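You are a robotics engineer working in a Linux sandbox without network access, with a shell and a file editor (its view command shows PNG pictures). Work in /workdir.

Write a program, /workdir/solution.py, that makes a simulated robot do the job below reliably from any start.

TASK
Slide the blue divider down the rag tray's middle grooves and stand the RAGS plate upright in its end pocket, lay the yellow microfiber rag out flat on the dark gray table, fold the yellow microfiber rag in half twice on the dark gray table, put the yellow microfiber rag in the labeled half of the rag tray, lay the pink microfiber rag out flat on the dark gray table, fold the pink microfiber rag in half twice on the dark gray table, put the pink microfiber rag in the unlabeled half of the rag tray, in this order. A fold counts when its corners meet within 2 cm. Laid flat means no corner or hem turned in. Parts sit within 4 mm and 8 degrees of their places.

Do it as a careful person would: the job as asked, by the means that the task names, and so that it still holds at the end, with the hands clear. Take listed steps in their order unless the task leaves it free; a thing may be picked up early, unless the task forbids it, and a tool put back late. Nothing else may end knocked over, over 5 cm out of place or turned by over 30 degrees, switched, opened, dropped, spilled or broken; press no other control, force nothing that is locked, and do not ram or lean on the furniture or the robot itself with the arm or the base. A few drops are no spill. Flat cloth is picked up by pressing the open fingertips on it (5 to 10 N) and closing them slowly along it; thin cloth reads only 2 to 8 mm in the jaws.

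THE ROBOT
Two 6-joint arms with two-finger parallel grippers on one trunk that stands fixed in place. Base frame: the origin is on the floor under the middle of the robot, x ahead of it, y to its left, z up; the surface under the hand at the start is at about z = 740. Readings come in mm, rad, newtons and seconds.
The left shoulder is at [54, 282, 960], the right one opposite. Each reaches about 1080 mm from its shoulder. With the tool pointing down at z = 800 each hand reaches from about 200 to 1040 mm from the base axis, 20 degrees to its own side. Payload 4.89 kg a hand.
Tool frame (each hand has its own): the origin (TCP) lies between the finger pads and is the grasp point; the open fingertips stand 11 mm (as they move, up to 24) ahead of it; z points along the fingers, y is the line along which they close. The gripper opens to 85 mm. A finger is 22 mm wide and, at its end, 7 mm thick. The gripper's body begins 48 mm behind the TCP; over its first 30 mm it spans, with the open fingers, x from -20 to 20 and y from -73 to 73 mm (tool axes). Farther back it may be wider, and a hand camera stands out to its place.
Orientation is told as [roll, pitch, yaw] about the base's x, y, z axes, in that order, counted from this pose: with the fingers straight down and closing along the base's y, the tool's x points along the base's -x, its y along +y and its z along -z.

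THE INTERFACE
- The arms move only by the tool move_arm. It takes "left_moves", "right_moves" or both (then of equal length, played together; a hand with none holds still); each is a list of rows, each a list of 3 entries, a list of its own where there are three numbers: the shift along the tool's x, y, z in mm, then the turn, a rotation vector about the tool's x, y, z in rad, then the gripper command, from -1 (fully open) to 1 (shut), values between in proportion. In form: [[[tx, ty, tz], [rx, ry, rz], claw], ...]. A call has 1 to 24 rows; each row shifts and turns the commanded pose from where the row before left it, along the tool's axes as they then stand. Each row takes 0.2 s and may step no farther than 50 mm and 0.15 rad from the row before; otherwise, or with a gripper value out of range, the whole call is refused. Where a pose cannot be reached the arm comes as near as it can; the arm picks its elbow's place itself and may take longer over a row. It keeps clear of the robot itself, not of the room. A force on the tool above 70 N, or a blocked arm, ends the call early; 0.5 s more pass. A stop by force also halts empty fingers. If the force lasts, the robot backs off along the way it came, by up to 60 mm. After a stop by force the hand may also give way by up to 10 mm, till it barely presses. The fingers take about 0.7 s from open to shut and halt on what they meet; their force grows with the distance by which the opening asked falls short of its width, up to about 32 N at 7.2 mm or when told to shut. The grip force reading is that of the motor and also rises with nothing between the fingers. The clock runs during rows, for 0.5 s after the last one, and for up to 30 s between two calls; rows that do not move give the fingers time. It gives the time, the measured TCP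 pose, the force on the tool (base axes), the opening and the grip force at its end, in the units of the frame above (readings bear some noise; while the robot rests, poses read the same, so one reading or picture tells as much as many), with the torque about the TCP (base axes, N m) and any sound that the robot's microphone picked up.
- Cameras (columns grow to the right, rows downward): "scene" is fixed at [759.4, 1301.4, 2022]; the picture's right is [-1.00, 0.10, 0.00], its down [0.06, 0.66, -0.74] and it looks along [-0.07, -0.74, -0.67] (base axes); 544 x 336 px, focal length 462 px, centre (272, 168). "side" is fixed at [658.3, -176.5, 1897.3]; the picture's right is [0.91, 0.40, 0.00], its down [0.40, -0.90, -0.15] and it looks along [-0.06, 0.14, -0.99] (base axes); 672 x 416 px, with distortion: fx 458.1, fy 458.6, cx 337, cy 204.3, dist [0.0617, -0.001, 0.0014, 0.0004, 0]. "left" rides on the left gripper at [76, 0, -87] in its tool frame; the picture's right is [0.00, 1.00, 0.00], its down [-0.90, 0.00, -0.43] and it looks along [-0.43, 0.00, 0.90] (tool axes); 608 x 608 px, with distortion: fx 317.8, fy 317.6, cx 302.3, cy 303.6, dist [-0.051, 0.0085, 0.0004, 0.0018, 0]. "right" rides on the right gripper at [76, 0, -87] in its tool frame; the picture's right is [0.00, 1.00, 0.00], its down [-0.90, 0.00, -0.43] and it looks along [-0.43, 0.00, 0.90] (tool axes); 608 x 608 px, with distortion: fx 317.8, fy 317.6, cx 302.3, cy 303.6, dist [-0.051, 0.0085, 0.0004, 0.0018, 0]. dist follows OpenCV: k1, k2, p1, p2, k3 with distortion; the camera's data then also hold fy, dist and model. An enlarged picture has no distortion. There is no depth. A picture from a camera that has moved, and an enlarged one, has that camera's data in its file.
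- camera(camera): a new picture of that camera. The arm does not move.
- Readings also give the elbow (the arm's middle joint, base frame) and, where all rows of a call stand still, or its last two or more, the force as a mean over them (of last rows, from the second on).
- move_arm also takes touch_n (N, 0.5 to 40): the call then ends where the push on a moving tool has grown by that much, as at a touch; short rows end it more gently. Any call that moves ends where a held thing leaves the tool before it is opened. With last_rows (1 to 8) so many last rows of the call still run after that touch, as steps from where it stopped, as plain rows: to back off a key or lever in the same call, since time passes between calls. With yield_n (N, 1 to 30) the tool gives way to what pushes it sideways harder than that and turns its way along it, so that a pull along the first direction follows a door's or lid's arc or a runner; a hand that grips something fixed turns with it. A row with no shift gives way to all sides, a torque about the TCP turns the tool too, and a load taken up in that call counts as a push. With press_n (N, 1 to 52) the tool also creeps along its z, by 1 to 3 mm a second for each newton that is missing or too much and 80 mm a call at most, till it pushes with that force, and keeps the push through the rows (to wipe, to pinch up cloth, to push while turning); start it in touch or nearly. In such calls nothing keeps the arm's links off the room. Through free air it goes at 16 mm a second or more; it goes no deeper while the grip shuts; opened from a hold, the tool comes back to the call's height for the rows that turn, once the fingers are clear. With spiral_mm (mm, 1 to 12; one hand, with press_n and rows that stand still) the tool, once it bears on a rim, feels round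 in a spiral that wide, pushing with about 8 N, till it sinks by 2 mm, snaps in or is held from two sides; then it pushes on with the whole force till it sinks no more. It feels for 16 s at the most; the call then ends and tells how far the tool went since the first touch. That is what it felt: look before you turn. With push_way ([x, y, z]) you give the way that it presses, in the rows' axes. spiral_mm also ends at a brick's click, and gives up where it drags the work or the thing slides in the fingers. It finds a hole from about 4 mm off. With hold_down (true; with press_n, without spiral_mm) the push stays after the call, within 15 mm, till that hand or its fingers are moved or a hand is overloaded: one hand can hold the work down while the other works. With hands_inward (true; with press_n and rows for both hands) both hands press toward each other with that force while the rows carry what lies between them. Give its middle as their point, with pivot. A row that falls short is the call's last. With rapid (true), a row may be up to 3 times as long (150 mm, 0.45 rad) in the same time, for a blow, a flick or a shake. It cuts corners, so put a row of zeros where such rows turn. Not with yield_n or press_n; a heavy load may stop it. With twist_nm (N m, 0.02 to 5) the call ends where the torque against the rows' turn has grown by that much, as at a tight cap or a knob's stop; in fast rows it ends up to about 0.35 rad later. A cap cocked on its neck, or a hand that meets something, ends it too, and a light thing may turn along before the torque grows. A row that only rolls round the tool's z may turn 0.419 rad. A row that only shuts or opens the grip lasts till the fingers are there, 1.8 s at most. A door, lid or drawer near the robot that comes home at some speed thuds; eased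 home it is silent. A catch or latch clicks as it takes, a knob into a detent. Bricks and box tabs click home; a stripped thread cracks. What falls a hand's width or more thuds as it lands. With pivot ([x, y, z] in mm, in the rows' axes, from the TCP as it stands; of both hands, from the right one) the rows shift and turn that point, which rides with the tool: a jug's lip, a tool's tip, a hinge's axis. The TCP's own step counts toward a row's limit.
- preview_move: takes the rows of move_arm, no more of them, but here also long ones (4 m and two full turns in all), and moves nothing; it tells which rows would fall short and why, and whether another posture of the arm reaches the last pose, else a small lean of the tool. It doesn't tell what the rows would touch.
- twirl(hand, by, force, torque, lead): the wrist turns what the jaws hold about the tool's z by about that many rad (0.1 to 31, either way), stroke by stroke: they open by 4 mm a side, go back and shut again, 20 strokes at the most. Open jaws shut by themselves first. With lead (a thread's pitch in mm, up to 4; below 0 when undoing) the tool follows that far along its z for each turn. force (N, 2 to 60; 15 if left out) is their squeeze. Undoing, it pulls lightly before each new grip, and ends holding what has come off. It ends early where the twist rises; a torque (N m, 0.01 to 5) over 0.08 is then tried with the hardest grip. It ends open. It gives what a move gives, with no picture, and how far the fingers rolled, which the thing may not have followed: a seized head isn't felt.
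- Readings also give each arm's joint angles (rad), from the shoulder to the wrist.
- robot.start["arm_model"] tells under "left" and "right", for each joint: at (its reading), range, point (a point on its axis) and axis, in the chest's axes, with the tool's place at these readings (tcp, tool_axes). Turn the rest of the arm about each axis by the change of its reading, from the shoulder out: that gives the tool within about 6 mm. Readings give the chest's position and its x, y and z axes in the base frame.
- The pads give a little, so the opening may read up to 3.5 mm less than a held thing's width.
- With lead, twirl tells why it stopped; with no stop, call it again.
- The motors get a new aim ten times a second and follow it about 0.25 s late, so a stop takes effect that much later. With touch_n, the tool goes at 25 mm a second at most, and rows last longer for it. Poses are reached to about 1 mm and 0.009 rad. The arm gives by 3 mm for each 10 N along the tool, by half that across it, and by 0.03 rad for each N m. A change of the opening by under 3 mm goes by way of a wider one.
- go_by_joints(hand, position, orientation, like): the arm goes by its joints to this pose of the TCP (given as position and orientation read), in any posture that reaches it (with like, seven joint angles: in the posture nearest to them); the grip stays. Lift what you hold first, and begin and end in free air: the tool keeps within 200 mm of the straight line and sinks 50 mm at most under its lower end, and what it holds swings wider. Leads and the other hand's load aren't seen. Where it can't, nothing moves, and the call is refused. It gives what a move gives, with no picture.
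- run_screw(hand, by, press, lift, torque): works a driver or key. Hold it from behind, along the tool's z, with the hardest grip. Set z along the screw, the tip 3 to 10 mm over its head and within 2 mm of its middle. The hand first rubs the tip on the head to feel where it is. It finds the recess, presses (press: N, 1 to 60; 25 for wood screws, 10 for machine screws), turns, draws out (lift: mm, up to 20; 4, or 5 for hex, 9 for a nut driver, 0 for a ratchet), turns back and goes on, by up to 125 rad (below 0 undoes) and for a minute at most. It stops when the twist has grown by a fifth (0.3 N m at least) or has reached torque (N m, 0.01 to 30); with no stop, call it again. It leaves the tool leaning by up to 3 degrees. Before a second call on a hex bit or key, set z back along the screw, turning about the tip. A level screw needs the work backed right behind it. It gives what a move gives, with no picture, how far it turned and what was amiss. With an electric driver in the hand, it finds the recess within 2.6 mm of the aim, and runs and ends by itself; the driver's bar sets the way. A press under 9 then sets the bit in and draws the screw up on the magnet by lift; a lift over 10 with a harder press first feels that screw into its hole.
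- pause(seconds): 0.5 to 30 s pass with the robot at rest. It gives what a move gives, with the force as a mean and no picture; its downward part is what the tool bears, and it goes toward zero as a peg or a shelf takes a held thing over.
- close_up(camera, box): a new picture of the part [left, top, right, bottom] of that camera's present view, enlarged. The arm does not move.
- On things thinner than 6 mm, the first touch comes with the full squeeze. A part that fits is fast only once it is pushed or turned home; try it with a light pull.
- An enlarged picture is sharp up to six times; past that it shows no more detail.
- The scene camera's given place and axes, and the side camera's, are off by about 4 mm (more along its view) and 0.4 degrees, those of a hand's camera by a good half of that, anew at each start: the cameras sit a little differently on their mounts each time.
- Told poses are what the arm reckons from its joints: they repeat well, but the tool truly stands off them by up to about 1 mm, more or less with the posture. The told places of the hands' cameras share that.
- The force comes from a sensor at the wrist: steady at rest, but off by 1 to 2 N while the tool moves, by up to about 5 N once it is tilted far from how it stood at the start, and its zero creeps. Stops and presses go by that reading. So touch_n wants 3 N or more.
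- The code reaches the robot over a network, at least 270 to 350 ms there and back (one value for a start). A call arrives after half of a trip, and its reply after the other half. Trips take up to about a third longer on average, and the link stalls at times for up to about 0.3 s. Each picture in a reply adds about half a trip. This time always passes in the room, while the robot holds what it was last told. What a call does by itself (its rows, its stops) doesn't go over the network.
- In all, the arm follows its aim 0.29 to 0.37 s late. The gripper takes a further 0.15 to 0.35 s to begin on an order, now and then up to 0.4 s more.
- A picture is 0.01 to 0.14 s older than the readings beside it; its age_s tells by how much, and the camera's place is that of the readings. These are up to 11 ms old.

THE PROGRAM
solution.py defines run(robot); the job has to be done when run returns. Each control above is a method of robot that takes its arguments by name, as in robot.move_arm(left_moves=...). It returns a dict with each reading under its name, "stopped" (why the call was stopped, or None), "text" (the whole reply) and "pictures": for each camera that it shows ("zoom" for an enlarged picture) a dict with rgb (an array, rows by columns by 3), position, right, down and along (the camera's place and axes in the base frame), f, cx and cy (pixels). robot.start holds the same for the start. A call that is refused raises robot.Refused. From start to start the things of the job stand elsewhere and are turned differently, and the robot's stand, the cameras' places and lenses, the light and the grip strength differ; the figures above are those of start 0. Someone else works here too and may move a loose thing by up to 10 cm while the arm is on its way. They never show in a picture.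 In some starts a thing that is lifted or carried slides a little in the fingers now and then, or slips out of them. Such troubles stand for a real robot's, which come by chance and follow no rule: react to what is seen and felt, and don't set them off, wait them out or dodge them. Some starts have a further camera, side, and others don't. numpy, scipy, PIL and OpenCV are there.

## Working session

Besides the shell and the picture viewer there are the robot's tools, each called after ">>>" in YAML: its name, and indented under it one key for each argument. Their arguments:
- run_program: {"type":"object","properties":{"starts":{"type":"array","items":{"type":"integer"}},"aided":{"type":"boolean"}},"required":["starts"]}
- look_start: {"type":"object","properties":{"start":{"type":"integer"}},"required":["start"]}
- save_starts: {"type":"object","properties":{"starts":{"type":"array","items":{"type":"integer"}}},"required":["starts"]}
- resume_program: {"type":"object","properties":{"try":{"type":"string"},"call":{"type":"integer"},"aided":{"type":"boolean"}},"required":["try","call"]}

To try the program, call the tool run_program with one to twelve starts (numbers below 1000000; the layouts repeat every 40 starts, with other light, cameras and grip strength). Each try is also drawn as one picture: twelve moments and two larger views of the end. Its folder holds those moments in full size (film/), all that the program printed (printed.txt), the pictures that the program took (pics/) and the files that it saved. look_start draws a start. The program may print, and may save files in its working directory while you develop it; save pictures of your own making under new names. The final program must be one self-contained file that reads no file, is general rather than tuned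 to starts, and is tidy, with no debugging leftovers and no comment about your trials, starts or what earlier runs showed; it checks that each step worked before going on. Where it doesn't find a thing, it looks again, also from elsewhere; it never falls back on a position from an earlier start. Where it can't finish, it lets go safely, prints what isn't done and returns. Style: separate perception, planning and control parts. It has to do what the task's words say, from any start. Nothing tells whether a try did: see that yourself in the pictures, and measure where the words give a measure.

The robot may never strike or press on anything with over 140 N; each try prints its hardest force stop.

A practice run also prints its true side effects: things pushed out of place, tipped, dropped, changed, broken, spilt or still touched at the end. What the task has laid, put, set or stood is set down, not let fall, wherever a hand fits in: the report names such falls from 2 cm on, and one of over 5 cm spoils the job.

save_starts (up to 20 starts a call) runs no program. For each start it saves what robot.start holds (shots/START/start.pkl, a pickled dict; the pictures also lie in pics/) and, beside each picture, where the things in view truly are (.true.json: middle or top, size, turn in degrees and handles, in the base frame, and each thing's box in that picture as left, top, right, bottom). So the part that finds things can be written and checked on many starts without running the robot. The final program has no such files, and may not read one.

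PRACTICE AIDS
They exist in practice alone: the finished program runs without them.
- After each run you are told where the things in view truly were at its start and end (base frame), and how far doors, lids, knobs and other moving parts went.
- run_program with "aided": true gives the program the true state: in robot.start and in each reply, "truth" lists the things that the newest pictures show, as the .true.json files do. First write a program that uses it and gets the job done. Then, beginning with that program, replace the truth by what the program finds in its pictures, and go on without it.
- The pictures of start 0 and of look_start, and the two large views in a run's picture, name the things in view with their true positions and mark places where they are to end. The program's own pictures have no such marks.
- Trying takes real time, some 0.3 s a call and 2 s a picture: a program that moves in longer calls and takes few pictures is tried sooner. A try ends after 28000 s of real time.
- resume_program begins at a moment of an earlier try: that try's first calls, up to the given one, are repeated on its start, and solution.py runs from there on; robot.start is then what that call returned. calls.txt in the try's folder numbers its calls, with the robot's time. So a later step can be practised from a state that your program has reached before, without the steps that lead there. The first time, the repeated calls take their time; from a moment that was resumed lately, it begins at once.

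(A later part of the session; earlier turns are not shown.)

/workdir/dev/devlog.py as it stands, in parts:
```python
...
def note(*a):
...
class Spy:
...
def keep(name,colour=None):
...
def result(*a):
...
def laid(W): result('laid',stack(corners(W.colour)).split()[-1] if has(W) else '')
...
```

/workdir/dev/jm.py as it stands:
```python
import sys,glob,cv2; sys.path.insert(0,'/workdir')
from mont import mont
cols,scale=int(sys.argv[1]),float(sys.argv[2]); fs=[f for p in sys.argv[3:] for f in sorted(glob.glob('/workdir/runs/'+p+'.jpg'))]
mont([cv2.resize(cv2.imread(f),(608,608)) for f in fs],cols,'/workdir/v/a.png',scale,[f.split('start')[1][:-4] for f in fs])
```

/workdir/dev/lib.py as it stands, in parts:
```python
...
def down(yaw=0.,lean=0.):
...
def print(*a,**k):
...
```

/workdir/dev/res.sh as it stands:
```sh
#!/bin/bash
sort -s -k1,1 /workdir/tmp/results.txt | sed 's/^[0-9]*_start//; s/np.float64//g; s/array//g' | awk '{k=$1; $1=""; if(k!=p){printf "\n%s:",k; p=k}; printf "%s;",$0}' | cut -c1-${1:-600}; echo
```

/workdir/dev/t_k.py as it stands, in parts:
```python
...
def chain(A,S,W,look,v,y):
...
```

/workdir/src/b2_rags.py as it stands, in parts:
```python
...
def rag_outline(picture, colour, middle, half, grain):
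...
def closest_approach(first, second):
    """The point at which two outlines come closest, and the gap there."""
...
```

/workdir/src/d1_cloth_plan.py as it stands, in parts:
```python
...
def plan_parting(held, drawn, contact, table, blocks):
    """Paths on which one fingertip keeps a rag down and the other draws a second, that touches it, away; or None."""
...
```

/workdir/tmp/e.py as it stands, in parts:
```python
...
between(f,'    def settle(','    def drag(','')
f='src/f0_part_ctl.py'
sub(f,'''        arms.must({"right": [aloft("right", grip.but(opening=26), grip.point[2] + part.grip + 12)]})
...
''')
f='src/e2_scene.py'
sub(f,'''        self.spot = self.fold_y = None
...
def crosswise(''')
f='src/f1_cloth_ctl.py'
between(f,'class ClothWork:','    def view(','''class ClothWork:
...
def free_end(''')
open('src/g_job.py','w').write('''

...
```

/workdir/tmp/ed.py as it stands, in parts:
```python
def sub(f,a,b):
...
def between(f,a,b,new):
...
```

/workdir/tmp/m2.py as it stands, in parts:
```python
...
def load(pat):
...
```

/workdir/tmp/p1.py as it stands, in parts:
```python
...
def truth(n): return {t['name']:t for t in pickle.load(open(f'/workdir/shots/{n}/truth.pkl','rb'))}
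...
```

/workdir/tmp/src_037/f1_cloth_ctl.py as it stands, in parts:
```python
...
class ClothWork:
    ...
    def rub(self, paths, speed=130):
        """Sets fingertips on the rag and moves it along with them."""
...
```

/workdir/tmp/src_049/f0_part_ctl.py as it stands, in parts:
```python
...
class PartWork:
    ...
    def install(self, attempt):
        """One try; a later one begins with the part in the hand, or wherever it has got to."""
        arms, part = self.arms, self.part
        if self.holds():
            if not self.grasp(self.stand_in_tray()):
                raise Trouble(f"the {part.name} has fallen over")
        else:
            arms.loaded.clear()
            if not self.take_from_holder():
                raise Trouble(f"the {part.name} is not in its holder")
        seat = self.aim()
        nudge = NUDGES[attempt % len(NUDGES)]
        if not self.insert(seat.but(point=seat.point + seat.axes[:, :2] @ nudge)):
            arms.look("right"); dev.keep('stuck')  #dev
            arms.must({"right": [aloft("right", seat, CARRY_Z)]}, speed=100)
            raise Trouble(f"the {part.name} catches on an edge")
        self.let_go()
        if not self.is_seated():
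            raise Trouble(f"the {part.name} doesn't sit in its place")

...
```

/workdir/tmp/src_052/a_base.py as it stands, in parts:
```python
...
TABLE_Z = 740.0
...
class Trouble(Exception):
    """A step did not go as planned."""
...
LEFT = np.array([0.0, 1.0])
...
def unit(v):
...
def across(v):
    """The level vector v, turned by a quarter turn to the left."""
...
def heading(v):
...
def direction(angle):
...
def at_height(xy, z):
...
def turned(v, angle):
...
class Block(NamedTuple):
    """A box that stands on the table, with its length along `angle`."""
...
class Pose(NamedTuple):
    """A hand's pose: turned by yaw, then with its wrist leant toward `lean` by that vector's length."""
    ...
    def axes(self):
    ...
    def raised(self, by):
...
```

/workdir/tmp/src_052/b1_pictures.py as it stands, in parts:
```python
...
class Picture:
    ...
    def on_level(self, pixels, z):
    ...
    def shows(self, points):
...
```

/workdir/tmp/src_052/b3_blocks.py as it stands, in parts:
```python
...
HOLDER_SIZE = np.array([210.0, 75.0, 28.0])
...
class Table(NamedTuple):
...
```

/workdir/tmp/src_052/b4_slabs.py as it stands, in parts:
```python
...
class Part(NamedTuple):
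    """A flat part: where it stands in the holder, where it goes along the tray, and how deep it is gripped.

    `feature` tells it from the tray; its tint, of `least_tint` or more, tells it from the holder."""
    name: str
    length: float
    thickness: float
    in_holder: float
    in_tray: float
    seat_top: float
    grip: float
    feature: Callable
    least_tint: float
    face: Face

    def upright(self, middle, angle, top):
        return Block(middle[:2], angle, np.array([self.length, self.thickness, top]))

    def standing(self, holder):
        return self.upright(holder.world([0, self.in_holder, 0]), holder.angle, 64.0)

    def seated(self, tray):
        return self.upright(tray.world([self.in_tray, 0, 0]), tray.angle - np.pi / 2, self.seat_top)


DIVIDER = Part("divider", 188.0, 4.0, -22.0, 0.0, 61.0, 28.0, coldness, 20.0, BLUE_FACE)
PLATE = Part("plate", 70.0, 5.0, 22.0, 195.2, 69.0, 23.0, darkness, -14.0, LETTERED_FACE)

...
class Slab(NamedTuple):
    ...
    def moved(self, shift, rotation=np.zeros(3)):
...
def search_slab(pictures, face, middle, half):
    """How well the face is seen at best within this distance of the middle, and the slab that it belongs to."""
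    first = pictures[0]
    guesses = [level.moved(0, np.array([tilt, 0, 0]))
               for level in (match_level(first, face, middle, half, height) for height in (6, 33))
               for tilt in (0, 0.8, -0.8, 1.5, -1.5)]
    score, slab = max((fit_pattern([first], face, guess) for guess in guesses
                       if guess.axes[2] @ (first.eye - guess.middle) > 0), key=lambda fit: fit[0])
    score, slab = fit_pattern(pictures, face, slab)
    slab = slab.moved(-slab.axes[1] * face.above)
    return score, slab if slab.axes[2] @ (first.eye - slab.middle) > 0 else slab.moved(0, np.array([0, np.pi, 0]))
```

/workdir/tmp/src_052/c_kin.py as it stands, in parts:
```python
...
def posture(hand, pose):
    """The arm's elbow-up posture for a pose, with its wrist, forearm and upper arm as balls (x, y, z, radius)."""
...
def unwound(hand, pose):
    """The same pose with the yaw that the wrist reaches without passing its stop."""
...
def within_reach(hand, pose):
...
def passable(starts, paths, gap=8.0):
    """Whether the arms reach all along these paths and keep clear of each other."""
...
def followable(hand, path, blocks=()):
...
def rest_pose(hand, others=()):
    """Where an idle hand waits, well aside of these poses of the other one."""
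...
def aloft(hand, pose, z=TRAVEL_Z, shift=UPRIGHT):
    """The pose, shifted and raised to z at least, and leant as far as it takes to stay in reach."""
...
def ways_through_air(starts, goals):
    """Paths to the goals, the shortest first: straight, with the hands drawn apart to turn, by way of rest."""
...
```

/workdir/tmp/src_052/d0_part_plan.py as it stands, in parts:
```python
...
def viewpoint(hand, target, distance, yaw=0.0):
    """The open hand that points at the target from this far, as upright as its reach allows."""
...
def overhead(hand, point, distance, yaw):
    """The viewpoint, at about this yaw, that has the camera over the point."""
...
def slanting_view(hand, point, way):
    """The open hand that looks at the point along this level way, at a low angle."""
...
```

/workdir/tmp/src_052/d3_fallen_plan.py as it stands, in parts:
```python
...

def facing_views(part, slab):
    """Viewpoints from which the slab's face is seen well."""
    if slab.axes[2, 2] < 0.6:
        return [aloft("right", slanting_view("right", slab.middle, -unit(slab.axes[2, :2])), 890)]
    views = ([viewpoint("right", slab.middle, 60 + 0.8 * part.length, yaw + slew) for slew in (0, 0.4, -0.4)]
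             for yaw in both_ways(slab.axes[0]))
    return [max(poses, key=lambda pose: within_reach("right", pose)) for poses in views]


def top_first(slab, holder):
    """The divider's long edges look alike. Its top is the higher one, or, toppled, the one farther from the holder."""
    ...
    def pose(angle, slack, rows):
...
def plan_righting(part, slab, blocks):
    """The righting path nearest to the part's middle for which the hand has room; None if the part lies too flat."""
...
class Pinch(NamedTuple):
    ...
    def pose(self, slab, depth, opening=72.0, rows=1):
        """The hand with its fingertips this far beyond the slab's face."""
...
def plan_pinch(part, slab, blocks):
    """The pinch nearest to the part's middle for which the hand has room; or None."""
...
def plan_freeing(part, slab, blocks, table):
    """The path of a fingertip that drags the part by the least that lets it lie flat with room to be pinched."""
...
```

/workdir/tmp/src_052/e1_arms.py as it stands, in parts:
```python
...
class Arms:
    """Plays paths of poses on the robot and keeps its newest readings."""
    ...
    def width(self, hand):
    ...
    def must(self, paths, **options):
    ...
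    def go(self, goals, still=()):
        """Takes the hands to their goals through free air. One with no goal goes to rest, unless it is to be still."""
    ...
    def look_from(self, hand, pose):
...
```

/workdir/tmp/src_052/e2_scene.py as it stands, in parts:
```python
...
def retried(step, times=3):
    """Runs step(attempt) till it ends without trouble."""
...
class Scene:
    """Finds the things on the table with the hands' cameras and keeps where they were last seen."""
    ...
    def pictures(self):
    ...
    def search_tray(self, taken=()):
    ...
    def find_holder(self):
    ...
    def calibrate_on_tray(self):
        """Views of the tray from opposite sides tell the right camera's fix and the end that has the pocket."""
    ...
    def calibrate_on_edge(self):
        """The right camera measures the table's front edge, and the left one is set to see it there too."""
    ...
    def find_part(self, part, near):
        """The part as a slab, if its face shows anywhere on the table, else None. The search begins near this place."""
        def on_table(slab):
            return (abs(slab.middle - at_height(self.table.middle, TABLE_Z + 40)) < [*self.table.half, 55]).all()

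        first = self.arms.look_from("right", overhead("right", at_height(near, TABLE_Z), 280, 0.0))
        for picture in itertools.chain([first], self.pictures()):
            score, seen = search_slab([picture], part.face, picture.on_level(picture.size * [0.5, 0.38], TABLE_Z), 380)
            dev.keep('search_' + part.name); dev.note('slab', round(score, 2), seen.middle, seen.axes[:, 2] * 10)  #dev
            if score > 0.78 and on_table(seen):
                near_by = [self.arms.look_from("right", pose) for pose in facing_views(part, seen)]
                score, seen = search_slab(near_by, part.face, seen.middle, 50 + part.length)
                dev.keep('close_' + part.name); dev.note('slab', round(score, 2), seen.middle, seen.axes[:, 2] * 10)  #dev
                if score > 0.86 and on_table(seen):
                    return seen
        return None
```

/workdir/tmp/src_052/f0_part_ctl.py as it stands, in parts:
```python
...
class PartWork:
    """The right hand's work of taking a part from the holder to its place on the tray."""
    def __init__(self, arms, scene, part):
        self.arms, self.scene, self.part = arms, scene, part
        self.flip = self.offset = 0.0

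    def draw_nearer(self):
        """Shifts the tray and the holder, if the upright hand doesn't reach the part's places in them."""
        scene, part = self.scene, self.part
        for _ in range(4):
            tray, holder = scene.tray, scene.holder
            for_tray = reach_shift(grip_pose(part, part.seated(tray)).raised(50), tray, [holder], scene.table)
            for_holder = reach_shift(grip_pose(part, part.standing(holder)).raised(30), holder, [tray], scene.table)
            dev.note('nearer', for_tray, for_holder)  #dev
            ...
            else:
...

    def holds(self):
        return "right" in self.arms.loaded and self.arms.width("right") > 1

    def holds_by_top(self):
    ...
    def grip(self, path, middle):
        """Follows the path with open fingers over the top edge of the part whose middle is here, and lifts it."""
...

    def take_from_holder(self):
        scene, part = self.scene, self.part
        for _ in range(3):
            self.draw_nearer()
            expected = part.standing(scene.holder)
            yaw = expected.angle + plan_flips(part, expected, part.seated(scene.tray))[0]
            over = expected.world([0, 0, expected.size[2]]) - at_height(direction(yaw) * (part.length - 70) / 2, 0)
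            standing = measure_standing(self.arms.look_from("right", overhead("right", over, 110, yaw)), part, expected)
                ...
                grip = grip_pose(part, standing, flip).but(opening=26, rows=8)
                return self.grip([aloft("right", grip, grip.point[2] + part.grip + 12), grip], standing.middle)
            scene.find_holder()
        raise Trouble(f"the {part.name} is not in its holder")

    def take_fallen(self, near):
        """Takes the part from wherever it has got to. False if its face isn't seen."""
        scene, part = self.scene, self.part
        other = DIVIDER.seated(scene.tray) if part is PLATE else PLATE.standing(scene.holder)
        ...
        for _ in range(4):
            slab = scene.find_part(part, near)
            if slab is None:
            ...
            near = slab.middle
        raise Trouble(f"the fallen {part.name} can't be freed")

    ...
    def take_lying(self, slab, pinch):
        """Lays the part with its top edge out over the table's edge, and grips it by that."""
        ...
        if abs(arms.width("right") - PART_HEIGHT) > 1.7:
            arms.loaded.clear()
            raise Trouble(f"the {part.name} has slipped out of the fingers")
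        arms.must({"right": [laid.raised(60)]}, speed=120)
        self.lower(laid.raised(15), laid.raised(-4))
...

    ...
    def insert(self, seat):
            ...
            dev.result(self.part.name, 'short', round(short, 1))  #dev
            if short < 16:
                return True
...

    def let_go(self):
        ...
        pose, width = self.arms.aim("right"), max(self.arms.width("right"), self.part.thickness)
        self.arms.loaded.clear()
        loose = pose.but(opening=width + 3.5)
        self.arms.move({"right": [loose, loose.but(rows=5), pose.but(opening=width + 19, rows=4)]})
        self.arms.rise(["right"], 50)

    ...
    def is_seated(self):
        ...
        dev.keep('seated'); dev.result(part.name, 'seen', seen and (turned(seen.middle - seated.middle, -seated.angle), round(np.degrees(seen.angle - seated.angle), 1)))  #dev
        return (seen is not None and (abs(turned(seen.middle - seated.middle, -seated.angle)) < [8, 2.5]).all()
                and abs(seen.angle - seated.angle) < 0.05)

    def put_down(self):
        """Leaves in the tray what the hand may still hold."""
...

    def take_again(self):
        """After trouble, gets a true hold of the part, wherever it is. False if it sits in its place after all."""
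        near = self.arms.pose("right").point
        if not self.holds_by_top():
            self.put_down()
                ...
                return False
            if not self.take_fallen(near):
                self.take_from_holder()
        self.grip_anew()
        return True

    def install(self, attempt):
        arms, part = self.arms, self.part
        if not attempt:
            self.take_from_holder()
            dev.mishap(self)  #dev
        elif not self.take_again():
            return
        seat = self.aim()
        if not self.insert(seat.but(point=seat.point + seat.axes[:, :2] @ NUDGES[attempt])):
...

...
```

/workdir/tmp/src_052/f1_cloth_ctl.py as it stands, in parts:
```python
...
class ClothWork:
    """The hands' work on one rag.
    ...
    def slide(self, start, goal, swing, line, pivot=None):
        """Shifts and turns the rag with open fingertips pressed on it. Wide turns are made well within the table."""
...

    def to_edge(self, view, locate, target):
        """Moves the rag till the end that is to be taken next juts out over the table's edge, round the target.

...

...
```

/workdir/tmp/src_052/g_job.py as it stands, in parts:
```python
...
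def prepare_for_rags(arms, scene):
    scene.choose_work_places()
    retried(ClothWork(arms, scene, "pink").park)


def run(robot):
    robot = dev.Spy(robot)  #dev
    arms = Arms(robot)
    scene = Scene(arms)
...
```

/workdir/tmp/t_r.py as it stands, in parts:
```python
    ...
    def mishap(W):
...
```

View /workdir/v/a.png

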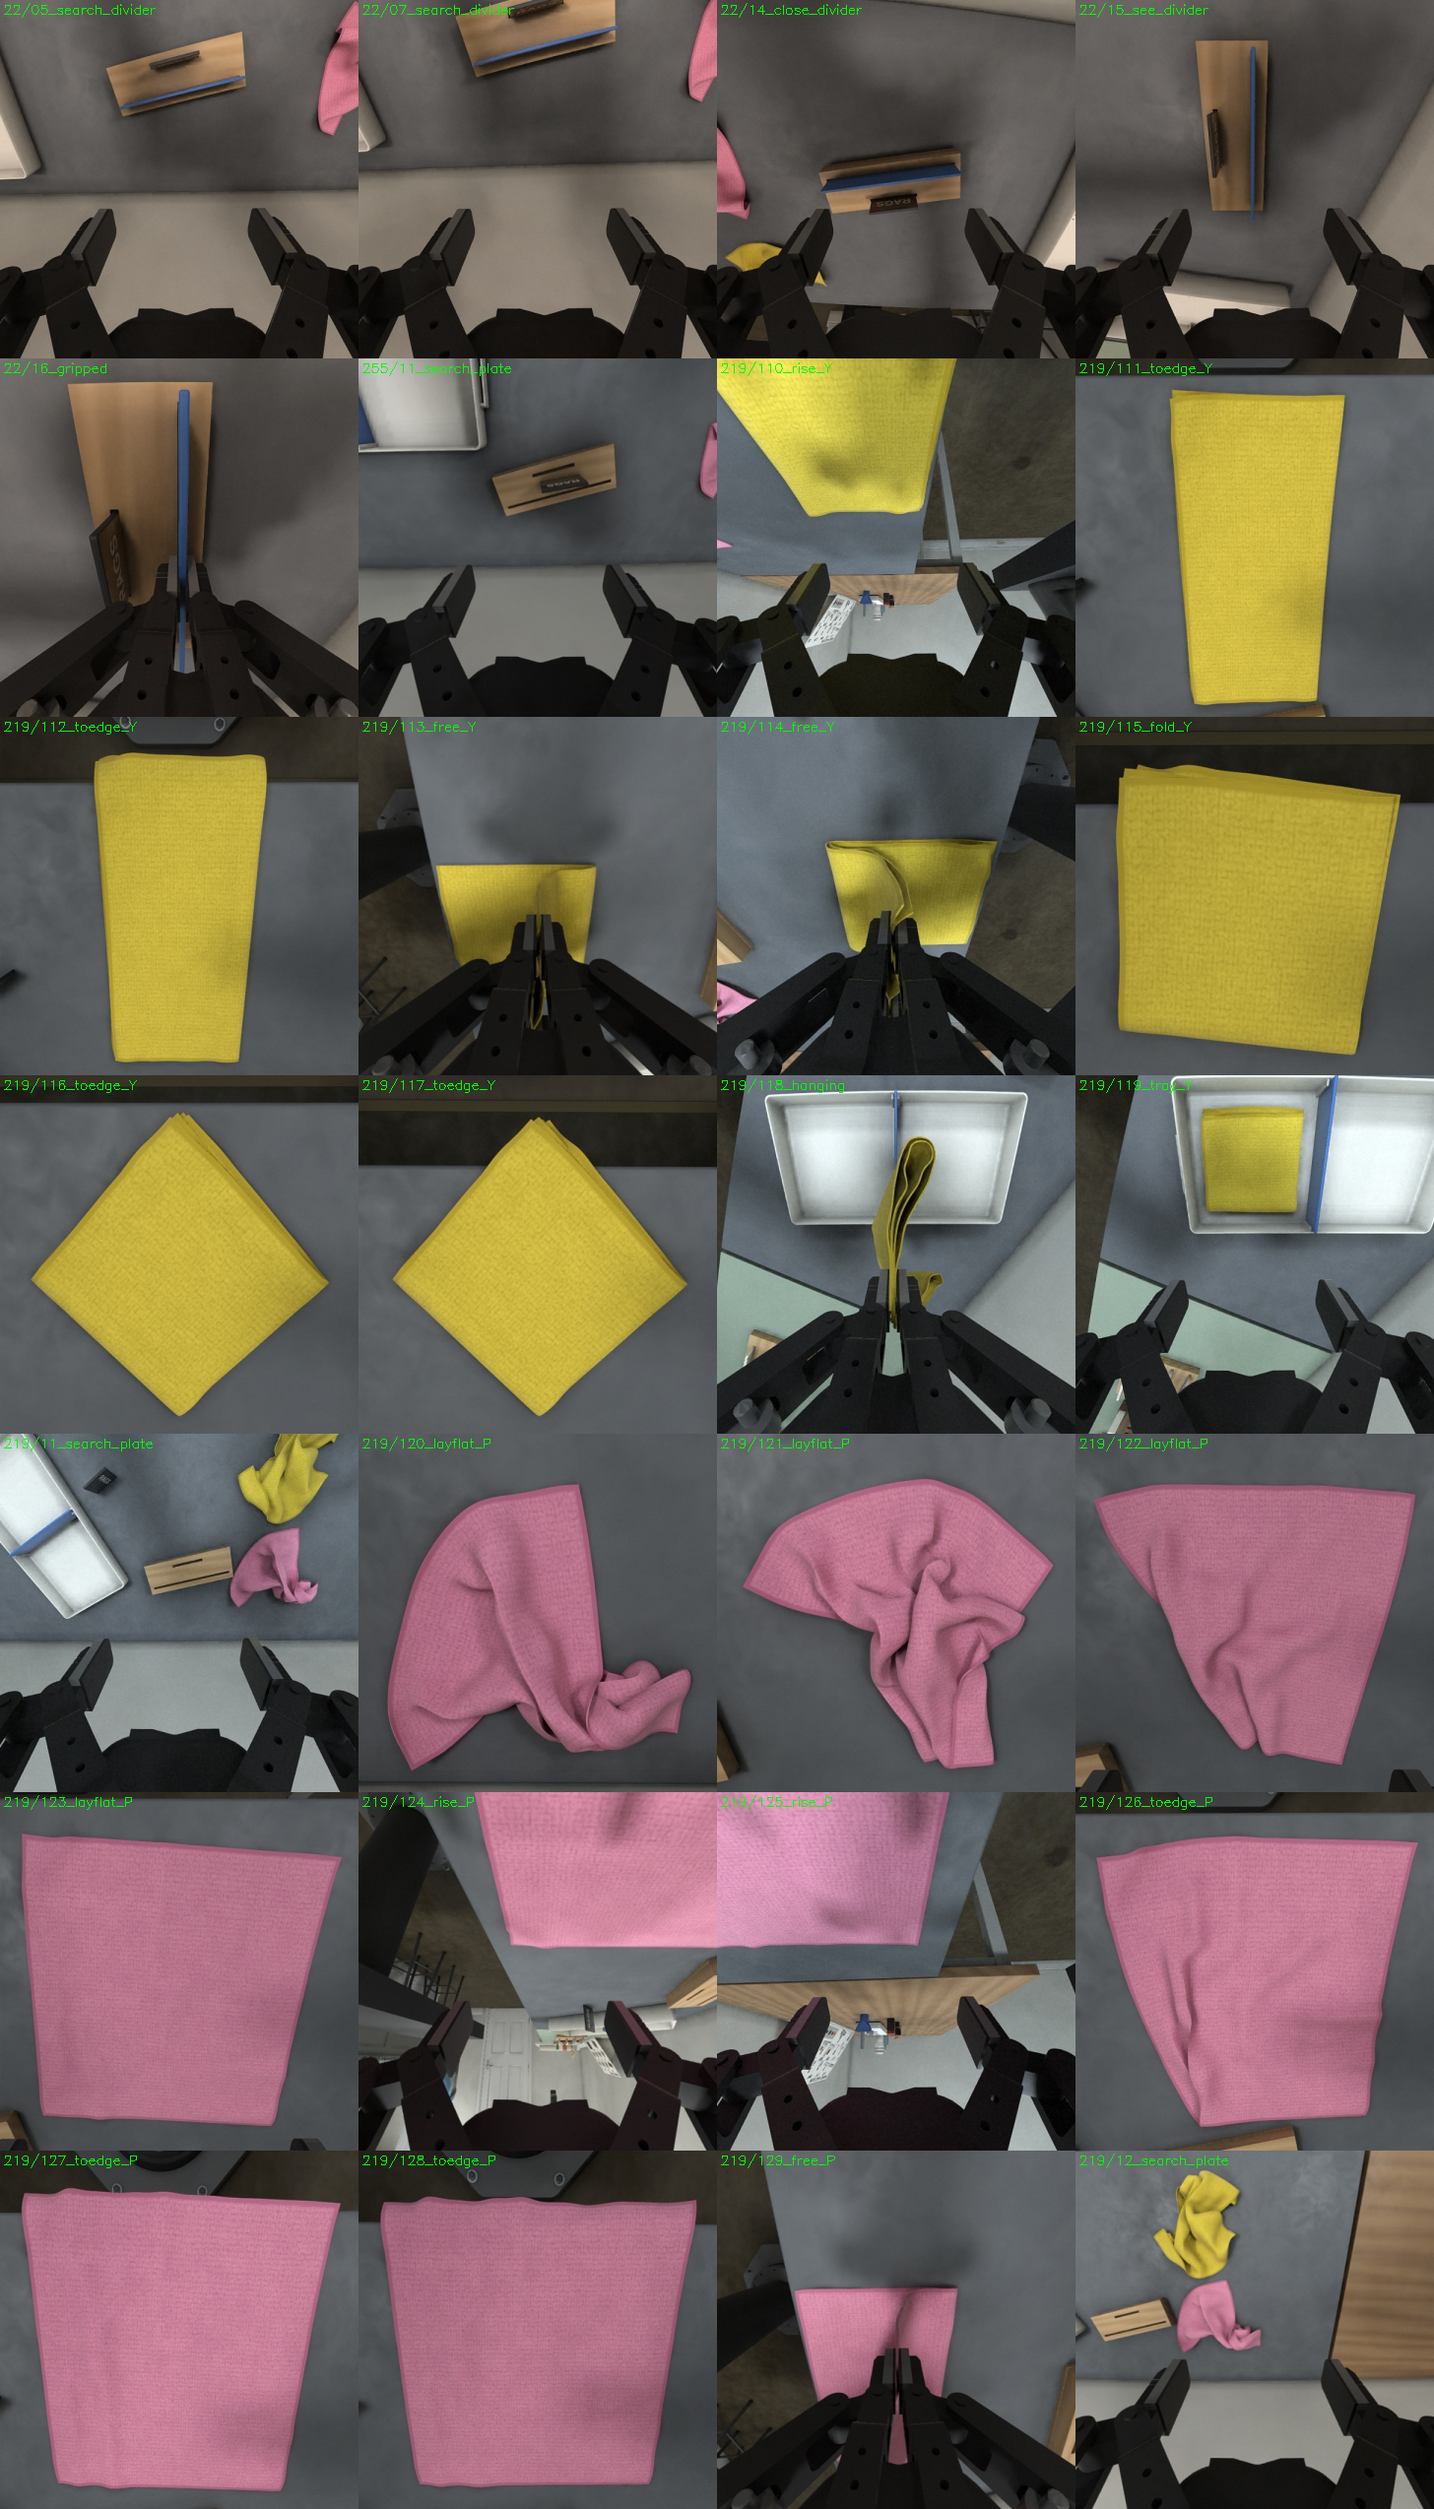

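```bash
cd /workdir/src && cat > ../tmp/e54.py <<'EOF'
from ed import *
# parts: limits
sub('b4_slabs.py','''    `feature` tells it from the tray; its tint, of `least_tint` or more, tells it from the holder."""''',
'''    If it stops by `catch` or more over its place, it has caught on an edge; by less, it has slid in the fingers.
    `feature` tells it from the tray; its tint, of `least_tint` or more, tells it from the holder."""''')
sub('b4_slabs.py','''    grip: float
''','''    grip: float
    catch: float
''')
sub('b4_slabs.py','61.0, 28.0, coldness','61.0, 28.0, 32.0, coldness')
sub('b4_slabs.py','69.0, 23.0, darkness','69.0, 23.0, 16.0, darkness')
sub('f0_part_ctl.py','if short < 16:','if short < self.part.catch:')
between('f0_part_ctl.py','''        return (seen is not None and (abs(turned(seen.middle''','''    def put_down''','''        if seen is None:
            return False
        along, outward = turned(seen.middle - seated.middle, -seated.angle)
        return abs(along) < 8 and -3 < outward < 4.5 and abs(seen.angle - seated.angle) < 0.05

''')
# parts: after a slip
sub('f0_part_ctl.py','''        self.flip = self.offset = 0.0
''','''        self.flip = self.offset = 0.0
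        self.last_place = None
''')
sub('f0_part_ctl.py','''self.arms.width("right") > 1
''','''self.arms.width("right") > self.arms.asked["right"] + 1
''')
between('f0_part_ctl.py','''    def take_from_holder''','''            self.draw_nearer()''','''    def take_from_holder(self):
        """Takes the part from its slot in the holder. False if it isn't there."""
        scene, part = self.scene, self.part
        for attempt in range(3):
            if attempt:
                scene.find_holder()
''')
between('f0_part_ctl.py','''                return self.grip([aloft("right", grip, grip.point[2]''','''        scene, part = self.scene, self.part
        other =''','''                self.grip([aloft("right", grip, grip.point[2] + part.grip + 12), grip], standing.middle)
                return True
        return False

    def take_fallen(self):
        """Takes the part from wherever it has got to."""
''')
between('f0_part_ctl.py','''            slab = scene.find_part(part, near)''','''        raise Trouble(f"the fallen {part.name} can't be freed")''','''            slab = scene.find_part(part, self.last_place)
            self.last_place = slab.middle
            if part is DIVIDER:
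                slab = top_first(slab, scene.holder)
            path = plan_righting(part, slab, blocks)
            if path:
                return self.grip(path, slab.middle)
            pinch = plan_pinch(part, slab, blocks)
            if pinch:
                return self.take_lying(slab, pinch)
            self.arms.rub({"right": plan_freeing(part, slab, blocks, scene.table)}, 40, 5)
''')
sub('f0_part_ctl.py','''            arms.loaded.clear()
            raise Trouble(f"the {part.name} has slipped out of the fingers")
        arms.must({"right": [laid.raised(60)]}''','''            raise Trouble(f"the {part.name} has slipped in the fingers")
        arms.must({"right": [laid.raised(60)]}''')
sub('f0_part_ctl.py','''        near = self.arms.pose("right").point
''','''        if self.arms.loaded or self.last_place is None:
            self.last_place = self.arms.pose("right").point
''')
sub('f0_part_ctl.py','''            if not self.take_fallen(near):
                self.take_from_holder()
''','''            if not self.take_from_holder():
                self.take_fallen()
''')
sub('f0_part_ctl.py','''        if not attempt:
            self.take_from_holder()
            dev.mishap(self)  #dev
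        elif not self.take_again():
            return
''','''        if attempt:
            if not self.take_again():
                return
        elif not self.take_from_holder():
            raise Trouble(f"the {part.name} is not in its holder")
        if not attempt: dev.mishap(self)  #dev
''')
sub('f0_part_ctl.py','''        self.arms.loaded.clear()
        loose = pose''','''        self.arms.loaded.clear()
        self.last_place = pose.point
        loose = pose''')
# search
between('d3_fallen_plan.py','def facing_views','''    views = ([viewpoint''','''def side_views(point, ways, blocks):
    """Those slanting views of the point, along these ways, for which the right hand has reach and room."""
    poses = (aloft("right", slanting_view("right", point, way), 890) for way in ways)
    return [pose for pose in poses if followable("right", [pose], blocks)]


def search_views(near, blocks):
    """Viewpoints that show a part near this place, whether it lies or stands."""
    ways = direction(np.array([0, 1, -1, 2, -2]) * np.pi / 4)
    return [overhead("right", at_height(near, TABLE_Z), 280, 0.0), *side_views(at_height(near, TABLE_Z + 50), ways, blocks)]


def facing_views(part, slab, blocks):
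    """Viewpoints from which one of the slab's faces is seen well."""
    if slab.axes[2, 2] < 0.6:
        ways = direction(heading(-slab.axes[2]) + np.array([0, 0.5, -0.5, np.pi, np.pi + 0.5, np.pi - 0.5]))
        return side_views(slab.middle, ways, blocks)[:1]
''')
between('e2_scene.py','''        """The part as a slab, if''',None,'''        """The part as a slab, wherever on the table its face shows. The search begins near this place."""
        def on_table(slab):
            return (abs(slab.middle - at_height(self.table.middle, TABLE_Z + 40)) < [*self.table.half, 55]).all()

        first = (self.arms.look_from("right", pose) for pose in search_views(near, self.blocks))
        for picture in itertools.chain(first, self.pictures()):
            score, seen = search_slab([picture], part.face, picture.on_level(picture.size * [0.5, 0.38], TABLE_Z), 380)
            dev.keep('search_' + part.name); dev.note('slab', round(score, 2), seen.middle, seen.axes[:, 2] * 10)  #dev
            views = facing_views(part, seen, self.blocks) if score > 0.78 and on_table(seen) else []
            if views:
                near_by = [self.arms.look_from("right", pose) for pose in views]
                score, seen = search_slab(near_by, part.face, seen.middle, 50 + part.length)
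                dev.keep('close_' + part.name); dev.note('slab', round(score, 2), seen.middle, seen.axes[:, 2] * 10)  #dev
                if score > 0.86 and on_table(seen):
                    return seen
        raise Trouble(f"the {part.name} is not to be found on the table")
''')
between('b4_slabs.py','''    guesses = [level.moved''','''    score, slab = max(''','''    tilts = [[tilt, 0, 0] for tilt in (0, 0.8, -0.8, 1.5, -1.5)] + [[0, tilt, 0] for tilt in (1.5, -1.5)]
    guesses = [level.moved(0, np.array(tilt))
               for level in (match_level(first, face, middle, half, height) for height in (6, 33, 60)) for tilt in tilts]
''')
# rags that touch
sub('f1_cloth_ctl.py','''    def to_edge(''','''    def part_from(self, other):
        """Makes sure that the rag doesn't touch the other one, which it would tow along. That one is kept down."""
        arms, scene = self.arms, self.scene
        for pulls_left in (2, 1, 0):
            picture = arms.look_from("left", viewpoint("left", at_height((self.middle + other.middle) / 2, TABLE_Z), 400))
            drawn, held = (rag_outline(picture, rag.colour, scene.table.middle, scene.table.half, 2.0) for rag in (self, other))
            if drawn is None or held is None:
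                return
            contact, gap = closest_approach(held, drawn)
            dev.keep('both'); dev.result('gap', round(gap))  #dev
            if gap > 10:
                return
            paths = pulls_left and plan_parting(held, drawn, contact, scene.table, scene.blocks)
            if paths:
                arms.rub(paths, 60, 5)
            elif pulls_left:
                self.slide(drawn.mean(0), scene.spot, 0.0, LEFT)
        raise Trouble("the rags are caught in each other and don't come apart with a light pull")

    def to_edge(''')
between('g_job.py','''    retried(ClothWork(arms, scene, "pink").park)''','''

def run(''','''    pink = ClothWork(arms, scene, "pink")
    retried(pink.park)
    yellow = ClothWork(arms, scene, "yellow")
    retried(lambda _: yellow.part_from(pink), 2)
''')
EOF
PYTHONPATH=../tmp python3 ../tmp/e54.py; cd ..; python3 build.py; python3 dev/lint.py; cat tmp/p1.py | head -20
cat > tmp/m7.py <<'EOF'
from p3 import *
for n in range(20):
    table,tray,holder=scene(n); B=[tray,holder,table.wall]
    out=[]
    for near in (holder.middle,tray.middle,(holder.middle+tray.middle)/2):
        ways=L.direction(np.arange(8)*np.pi/4)
        out.append(''.join('x' if L.side_views(L.at_height(near,790.),[w],B) else '.' for w in ways))
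    print(n,holder.middle.round(),*out)
EOF
cd tmp; python3 m7.py
```

```text
2428 lines
undefined {}
unused ['pixel']
attrs set()
import sys; sys.path.insert(0,'/workdir/dev'); from tv import *
import time
np.set_printoptions(precision=2,suppress=True,linewidth=200)
NS=(0,1,2,3,4,6,7,8,9,10,12,13)
def get(n,k):
    p,t=pickle.load(open(glob.glob(f'/workdir/runs/028_start{n}/*_{k}.pkl')[0],'rb')); return L.Picture(p)
def truth(n): return {t['name']:t for t in pickle.load(open(f'/workdir/shots/{n}/truth.pkl','rb'))}
if __name__=='__main__':
  for n in NS:
    T=truth(n); P=get(n,'wide_right'); t=time.time()
    tray,s=L.search_block(P,L.brightness,L.TRAY_SIZE,[720,-380],[330,360]); hol,s2=L.search_block(P,L.warmth,L.HOLDER_SIZE,[800,-80],[280,360]); t=time.time()-t
    hc=(np.array(T['tray divider']['centre'])+T['label plate']['centre'])[:2]/2
    d=lambda a,b:round((np.degrees(a)-b+90)%180-90,1)
    pics=[get(n,k) for k in('tray0','tray1','pocket','tray_high')]
    t0=L.measure_block(pics[3],L.brightness,tray)
    fix,t1,mis=L.camera_fix(pics,t0)
    a=np.radians(T['rag tray']['yaw'])
    print(n,round(s,2),tray.middle-T['rag tray']['centre'][:2],d(tray.angle,T['rag tray']['yaw']+90),'|',round(s2,2),hol.middle-hc,d(hol.angle,T['tray divider']['yaw']),round(t,1),'|',L.turned(t1.middle-T['rag tray']['centre'][:2],-a),d(t1.angle,T['rag tray']['yaw']+90),fix[:3],np.degrees(fix[3:]),round(mis,2))
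def gets(n,ks): return [get(n,k) for k in ks if glob.glob(f'/workdir/runs/028_start{n}/*_{k}.pkl')]
0 [816.  10.] xxxxxxxx xxxx.xxx xxxx.xxx
1 [ 856. -136.] xxxx.xxx xxxx.xxx xxxx.xxx
2 [847. -24.] xxxxxxxx xxxx.xxx xxxx.xxx
3 [886.  -8.] xxxxxxxx xxxx.xxx xxxx.xxx
4 [832. -50.] xxxx.xxx xxxx.xxx xxxx.xxx
5 [ 799. -218.] xxxx.xxx xxxx.xxx xxxx.xxx
6 [832. -84.] xxxx.xxx xxxxxxxx xxxx.xxx
7 [742.  -6.] xxx.xxxx xxxx.xxx xxxx.xxx
8 [808. -26.] xxxxxxxx xxxx.xxx xxxx.xxx
9 [ 716. -125.] xxxx.xxx xxxx.xxx xxxx.xxx
10 [ 937. -242.] xxxx.xxx xxxx.xxx xxxx.xxx
11 [717. -38.] xxxxxxxx xxxx.xxx xxxx.xxx
12 [833.  35.] xxxxxxxx xxxx.xxx xxxx.xxx
13 [ 864. -139.] xxxx.xxx xxxxxxxx xxxx.xxx
14 [ 758. -128.] xxxx.xxx xxxxxxxx xxxx.xxx
15 [864. -23.] xxxxxxxx xxxx.xxx xxxx.xxx
16 [ 891. -192.] xxxx.xxx xxxx.xxx xxxx.xxx
17 [ 848. -120.] xxxx.xxx xxxxxxxx xxxx.xxx
18 [809.  72.] xxxxxxxx xxxx.xxx xxxx.xxx
19 [774.  -2.] xxxxxxxx xxxx.xxx xxxx.xxx
```

```bash
cd /workdir/tmp; cat > m8.py <<'EOF'
from p3 import *
from m2 import load
P=np.array([789.4,-74.8,795.]); way=L.unit(np.array([0.01,0.99]))
g=L.aloft("right",L.slanting_view("right",P,way),890); print(g,L.within_reach("right",g),L.posture("right",g)[:3])
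starts={"left":L.Pose(np.array([480,430,1000.])),"right":L.overhead("right",L.at_height([789,-74],740.),280,0.)}
goals={"right":g,"left":L.rest_pose("left",[g])}
for p in L.ways_through_air(starts,goals): print(L.passable(starts,p),[(L.within_reach("right",q),round(L.posture("right",q).roll,2),round(L.posture("right",q).spare_reach)) for q in p["right"]])
bad=0;tot=0
for n in range(20):
    table,tray,holder=scene(n); B=[tray,holder,table.wall]
    for near in (holder.middle,tray.middle,(holder.middle+tray.middle)/2):
        V=L.search_views(near,B); s=V[0]
        for v in V[1:]:
            starts={"left":L.rest_pose("left",[s]),"right":L.unwound("right",s)}; goals={"right":v,"left":L.rest_pose("left",[v])}
            ok=any(L.passable(starts,p) for p in L.ways_through_air(starts,goals)); tot+=1; bad+=not ok; s=v
print(bad,tot)
import time
for pat,part in (('052_start255/11_search*',L.PLATE),('051_start219/11_search*',L.PLATE),('053_start22/05_search*',L.DIVIDER),('053_start25/07_search*',L.DIVIDER)):
    pic,T=load(pat); t=time.time(); s,slab=L.search_slab([pic],part.face,pic.on_level(pic.size*[0.5,0.38],740),380); print(pat,round(s,2),slab.middle,slab.axes[:,2],round(time.time()-t,1))
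EOF
python3 m8.py
```

```text
Pose(point=array([ 788.42, -171.43,  909.73]), yaw=np.float64(1.5606956602095747), lean=array([-0.01, -0.7 ]), opening=85.0, rows=1) True (np.float64(181.2151460683084), np.float64(-0.0570874395802739), np.float64(-1.6321975883017166))
True [(True, np.float64(0.25), 20), (True, np.float64(-1.63), 181), (True, np.float64(-1.63), 181)]
True [(True, np.float64(0.25), 20), (True, np.float64(0.19), 22), (True, np.float64(-1.71), 162), (True, np.float64(-1.63), 181), (True, np.float64(-1.63), 181)]
True [(True, np.float64(0.25), 20), (True, np.float64(0.13), 30), (True, np.float64(-1.79), 134), (True, np.float64(-1.63), 181), (True, np.float64(-1.63), 181)]
True [(True, np.float64(0.25), 20), (True, np.float64(0.2), 24), (True, np.float64(-0.35), 407), (True, np.float64(-1.69), 166), (True, np.float64(-1.63), 181)]
0 300
052_start255/11_search* 0.65 [ 862.92 -100.16  811.74] [ 0.05 -0.28  0.96] 3.8
051_start219/11_search* 0.67 [742.06  -0.11 817.83] [-0.35  0.37  0.86] 3.5
053_start22/05_search* 0.8 [789.82 -76.31 794.76] [-0.05 -0.99  0.11] 17.5
053_start25/07_search* 0.86 [ 803.43 -461.8   743.78] [ 0.01 -0.25  0.97] 18.7
```

```bash
cd /workdir && cat > tmp/t_p.py <<'EOF'


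def run(robot):
    robot = dev.Spy(robot)
    arms = Arms(robot); scene = Scene(arms)
    import pickle
    near = arms.pose("right").point
    T = {t['name']: t for t in pickle.load(open(f'/workdir/shots/{dev.n % 40}/truth.pkl', 'rb'))}
    tab = np.array(T['dark gray table']['top']); scene.table = Table(tab[0] - 300, tab[1] + 615)
    dv, pl = (np.array(T[k]['centre'][:2]) for k in ('tray divider', 'label plate')); a = np.radians(T['tray divider']['yaw'])
    a = a if across(direction(a)) @ (pl - dv) > 0 else a + np.pi
    scene.holder = Block((dv + pl) / 2, a, HOLDER_SIZE)
    scene.tray = scene.search_tray(); scene.calibrate_on_tray(); scene.calibrate_on_edge(); scene.find_holder()
    W = PartWork(arms, scene, PLATE); W.last_place = near
    try:
        retried(lambda k: W.install(k + 1), 4)
        print("fitted")
    except Trouble as e:
        print(e)
    arms.go({})
EOF
python3 build.py tmp/t_p.py; : > tmp/results.txt
```

```text
2410 lines
```

>>> resume_program:
  try: "052_start255"
  call: 53

```text
start 255: the program ran to its end; ended at 595 s after 178 calls; force stops 0; side effects: none; picture: runs/060_start255/film.png
truly, at the start (base frame, mm): rag tray middle [685.0, -339.0, 765.0], turned 180.0 degrees; tray divider middle [885.0, -17.0, 775.0], turned -74.0 degrees; label plate middle [842.0, -29.0, 775.0], turned -74.0 degrees; yellow microfiber rag middle [572.0, 375.0, 762.0], its own corners [[586.0, 456.0, 741.0], [540.0, 364.0, 751.0], [532.0, 226.0, 741.0], [636.0, 435.0, 741.0]], 29% lying open; dark gray table top [750.0, -5.0, 740.0], turned -90.0 degrees; labeled half of the rag tray top [685.0, -248.0, 743.0], turned 180.0 degrees; pink microfiber rag middle [753.0, 342.0, 762.0], its own corners [[741.0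, 448.0, 741.0], [745.0, 347.0, 741.0], [874.0, 303.0, 744.0], [683.0, 307.0, 741.0]], 24% lying open; unlabeled half of the rag tray top [684.0, -440.0, 743.0], turned 180.0 degrees
truly, at the end (base frame, mm): rag tray middle [685.0, -340.0, 765.0], turned 180.0 degrees; tray divider middle [685.0, -345.0, 773.0], turned 0.0 degrees; label plate middle [832.0, -29.0, 797.0], turned -79.0 degrees; yellow microfiber rag middle [572.0, 375.0, 762.0], its own corners [[586.0, 456.0, 741.0], [540.0, 364.0, 751.0], [532.0, 226.0, 741.0], [636.0, 435.0, 741.0]], 29% lying open; dark gray table top [750.0, -5.0, 740.0], turned -90.0 degrees; labeled half of the rag tray top [685.0, -248.0, 743.0], turned 180.0 degrees; pink microfiber rag middle [753.0, 342.0, 762.0], its own corners [[741.0, 448.0, 741.0], [745.0, 347.0, 741.0], [874.0, 303.0, 744.0], [683.0, 307.0, 741.0]], 24% lying open; unlabeled half of the rag tray top [684.0, -440.0, 743.0], turned 180.0 degrees
the plate is not to be found on the table
```

>>> resume_program:
  try: "051_start219"
  call: 43

```text
start 219: the program ran to its end; ended at 419 s after 135 calls; force stops 1, the hardest at 70 N; side effects: none; picture: runs/061_start219/film.png
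truly, at the start (base frame, mm): rag tray middle [677.0, -337.0, 765.0], turned -62.0 degrees; tray divider middle [796.0, 2.0, 775.0], turned -77.0 degrees; label plate middle [753.0, -7.0, 775.0], turned -77.0 degrees; yellow microfiber rag middle [541.0, 208.0, 758.0], its own corners [[501.0, 294.0, 741.0], [489.0, 183.0, 741.0], [553.0, 127.0, 754.0], [575.0, 282.0, 741.0]], 30% lying open; dark gray table top [700.0, -55.0, 740.0], turned -90.0 degrees; labeled half of the rag tray top [596.0, -380.0, 743.0], turned -62.0 degrees; pink microfiber rag middle [802.0, 241.0, 757.0], its own corners [[865.0, 349.0, 741.0], [816.0, 267.0, 741.0], [868.0, 129.0, 775.0], [673.0, 261.0, 742.0]], 34% lying open; unlabeled half of the rag tray top [765.0, -289.0, 743.0], turned -62.0 degrees; divider holder middle [774.0, -3.0, 754.0], turned -77.0 degrees
truly, at the end (base frame, mm): rag tray middle [677.0, -337.0, 765.0], turned -62.0 degrees; tray divider middle [681.0, -335.0, 773.0], turned -62.0 degrees; label plate middle [584.0, -187.0, 775.0], turned -145.0 degrees; yellow microfiber rag middle [541.0, 208.0, 758.0], its own corners [[501.0, 294.0, 741.0], [489.0, 183.0, 741.0], [553.0, 127.0, 754.0], [575.0, 282.0, 741.0]], 30% lying open; dark gray table top [700.0, -55.0, 740.0], turned -90.0 degrees; labeled half of the rag tray top [596.0, -380.0, 743.0], turned -62.0 degrees; pink microfiber rag middle [802.0, 241.0, 757.0], its own corners [[865.0, 349.0, 741.0], [816.0, 267.0, 741.0], [868.0, 129.0, 775.0], [673.0, 261.0, 742.0]], 34% lying open; unlabeled half of the rag tray top [765.0, -289.0, 743.0], turned -62.0 degrees
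the plate is not to be found on the table
```

```bash
cd /workdir && bash dev/res.sh 1500; grep -h 'slab\|RETRY\|^standing' runs/060_start255/log.txt | cut -c1-150 | head -30; echo; grep -h 'slab\|RETRY\|^standing' runs/061_start219/log.txt | cut -c1-150 | head -30
```

```text
255: plate seen (([0.8, 9.2]), (10.0)); RETRY <lambda> the plate is not to be found on the table; plate seen None; RETRY <lambda> the plate is not to be found on the table; plate seen None; RETRY <lambda> the plate is not to be found on the table; plate seen None; RETRY <lambda> the plate is not to be found on the table;
219: plate seen None; RETRY <lambda> stopped in row 2 (right hand): the force on the tool passed its limit at 70 N (the readings are from after the stop); the commanded pose is now the measured one; plate seen None; RETRY <lambda> the plate is not to be found on the table; plate seen None; RETRY <lambda> the fingers miss the plate; plate seen None; RETRY <lambda> the plate is not to be found on the table;

standing None
standing None
standing None
slab 0.66 [ 873.8 -103.8  783.3] [ 0.9 -1.4  9.9]
slab 0.71 [803.1  24.4 797.9] [-0.5  0.7 10. ]
slab 0.71 [ 767.2 -146.   838.6] [-0.6 -2.3  9.7]
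slab 0.69 [825.1 -29.4 775.1] [-1.4  0.7  9.9]
slab 0.69 [ 860.8 -116.   791.7] [-5.8  7.6 -3. ]
slab 0.67 [ 802.9 -455.8  715.5] [-3.5 -1.3  9.3]
slab 0.72 [804.4 -76.  833.6] [1.5 2.6 9.5]
slab 0.67 [784.1 -71.3 970.2] [ 1.7 -5.8  8. ]
slab 0.67 [802.   -4.  791.2] [-9.9 -1.7  0. ]
slab 0.68 [ 825.3 -213.6  950.8] [-4.7  8.8  0.3]
slab 0.68 [814.4  55.3 877.4] [ 4.  -4.6  7.9]
slab 0.81 [827.4 -31.1 795.2] [ 0.3 10.   0.7]
slab 0.71 [816.7  27.7 796. ] [-0.6  0.6 10. ]
RETRY <lambda> the plate is not to be found on the table
standing None
standing None
standing None
slab 0.65 [861.2 -98.6 815.3] [ 1.3 -2.9  9.5]
slab 0.72 [803.9  24.7 797.9] [-0.6  0.7 10. ]
slab 0.7 [ 766.1 -145.9  838.9] [-0.4 -2.3  9.7]
slab 0.73 [791.6  45.7 817.6] [-2.2 -8.8 -4.1]
slab 0.67 [ 868.7 -123.8  803.1] [1.  2.2 9.7]
slab 0.68 [ 802.8 -453.4  716.5] [-3.4 -1.6  9.3]
slab 0.71 [803.5 -75.9 834.4] [1.3 2.6 9.6]
slab 0.67 [809.9 -80.5 914.1] [ 1.4 -4.8  8.7]
slab 0.67 [798.1   1.3 803.8] [-9.8 -0.8  1.7]
slab 0.67 [ 818.7 -228.4  974.2] [-2.9 -5.5  7.8]

standing None
standing None
standing None
slab 0.69 [775.2   6.  813.9] [0.7 1.2 9.9]
slab 0.99 [ 581.6 -190.1  775.2] [10.   0.1  0. ]
slab 0.99 [ 582.3 -189.7  775. ] [10.   0.1  0.1]
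RETRY <lambda> stopped in row 2 (right hand): the force on the tool passed its limit at 70 N (the readings are from after the stop); the commanded pos
standing None
standing None
standing None
slab 0.7 [799.9 -81.5 786.8] [-3.6  9.3  1. ]
slab 0.68 [649.9 -56.8 810.2] [1.  1.1 9.9]
slab 0.65 [799.4 -85.3 772.6] [ 0.4 -0.  10. ]
slab 0.66 [751.7 -67.2 792.9] [-0.1 -0.6 10. ]
slab 0.67 [457.6 -20.4 830.3] [ 2.7 -9.4 -2.1]
slab 0.66 [ 439.9 -284.3  833.6] [2.6 8.8 3.9]
slab 0.69 [787.4  36.9 797.5] [-1.3  0.4  9.9]
slab 0.68 [735.9 -27.1 785.4] [-7.   4.1  5.9]
slab 0.66 [727.3   5.9 795.4] [-0.3  6.   8. ]
slab 0.67 [ 777.7 -189.   946.6] [-3.5 -5.3  7.7]
slab 0.71 [733.   77.2 881.2] [1.6 6.  7.8]
slab 0.67 [747.2   6.6 776.7] [-5.5 -0.5  8.3]
RETRY <lambda> the plate is not to be found on the table
standing None
standing None
standing (array([752.5,  -1.1]), np.float64(101.44), array([-0.6,  6.4]))
RETRY <lambda> the fingers miss the plate
standing None
standing None
standing None
```

```bash
cd /workdir && grep -B5 -m1 'RETRY' runs/061_start219/log.txt | cut -c1-190; ls runs/060_start255 | grep jpg | head -22 | tr '\n' ' '; python3 dev/jm.py 4 0.55 '060_start255/0[7-9]_*' '060_start255/1[0-2]_*' '060_start255/1[89]_*'
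```

```text
[149.5 #36] look_from:1579 n=5 l [480, 430, 1001] F[-0.3, 0.4, -0.3] w85.1 r [501, -244, 891] F[2.2, -1.0, 1.8] w85.1
TOP 219 10_close_plate
slab 0.99 [ 582.3 -189.7  775. ] [10.   0.1  0.1]
[153.1 #38] drag:1584 n=5 l [481, 430, 1000] F[-0.4, -0.2, -0.1] w85.1 r [582, -190, 889] F[0.1, -0.9, 0.0] w0.0
[154.7 #39] drag:1585 n=2 r [583, -189, 834] F[0.3, -0.4, 1.6] w6.1 stopped in row 2 (right hand): the force on the tool passed its limit at 70 N (the readings are from after the stop); the 
RETRY <lambda> stopped in row 2 (right hand): the force on the tool passed its limit at 70 N (the readings are from after the stop); the commanded pose is now the measured one
01_holder.jpg 02_seated.jpg 03_see_plate.jpg 04_holder.jpg 05_see_plate.jpg 06_holder.jpg 07_see_plate.jpg 08_search_plate.jpg 09_search_plate.jpg 10_search_plate.jpg 11_search_plate.jpg 12_search_plate.jpg 13_search_plate.jpg 14_search_plate.jpg 15_search_plate.jpg 16_search_plate.jpg 17_search_plate.jpg 18_search_plate.jpg 19_search_plate.jpg 20_close_plate.jpg 21_seated.jpg 22_see_plate.jpg 
```

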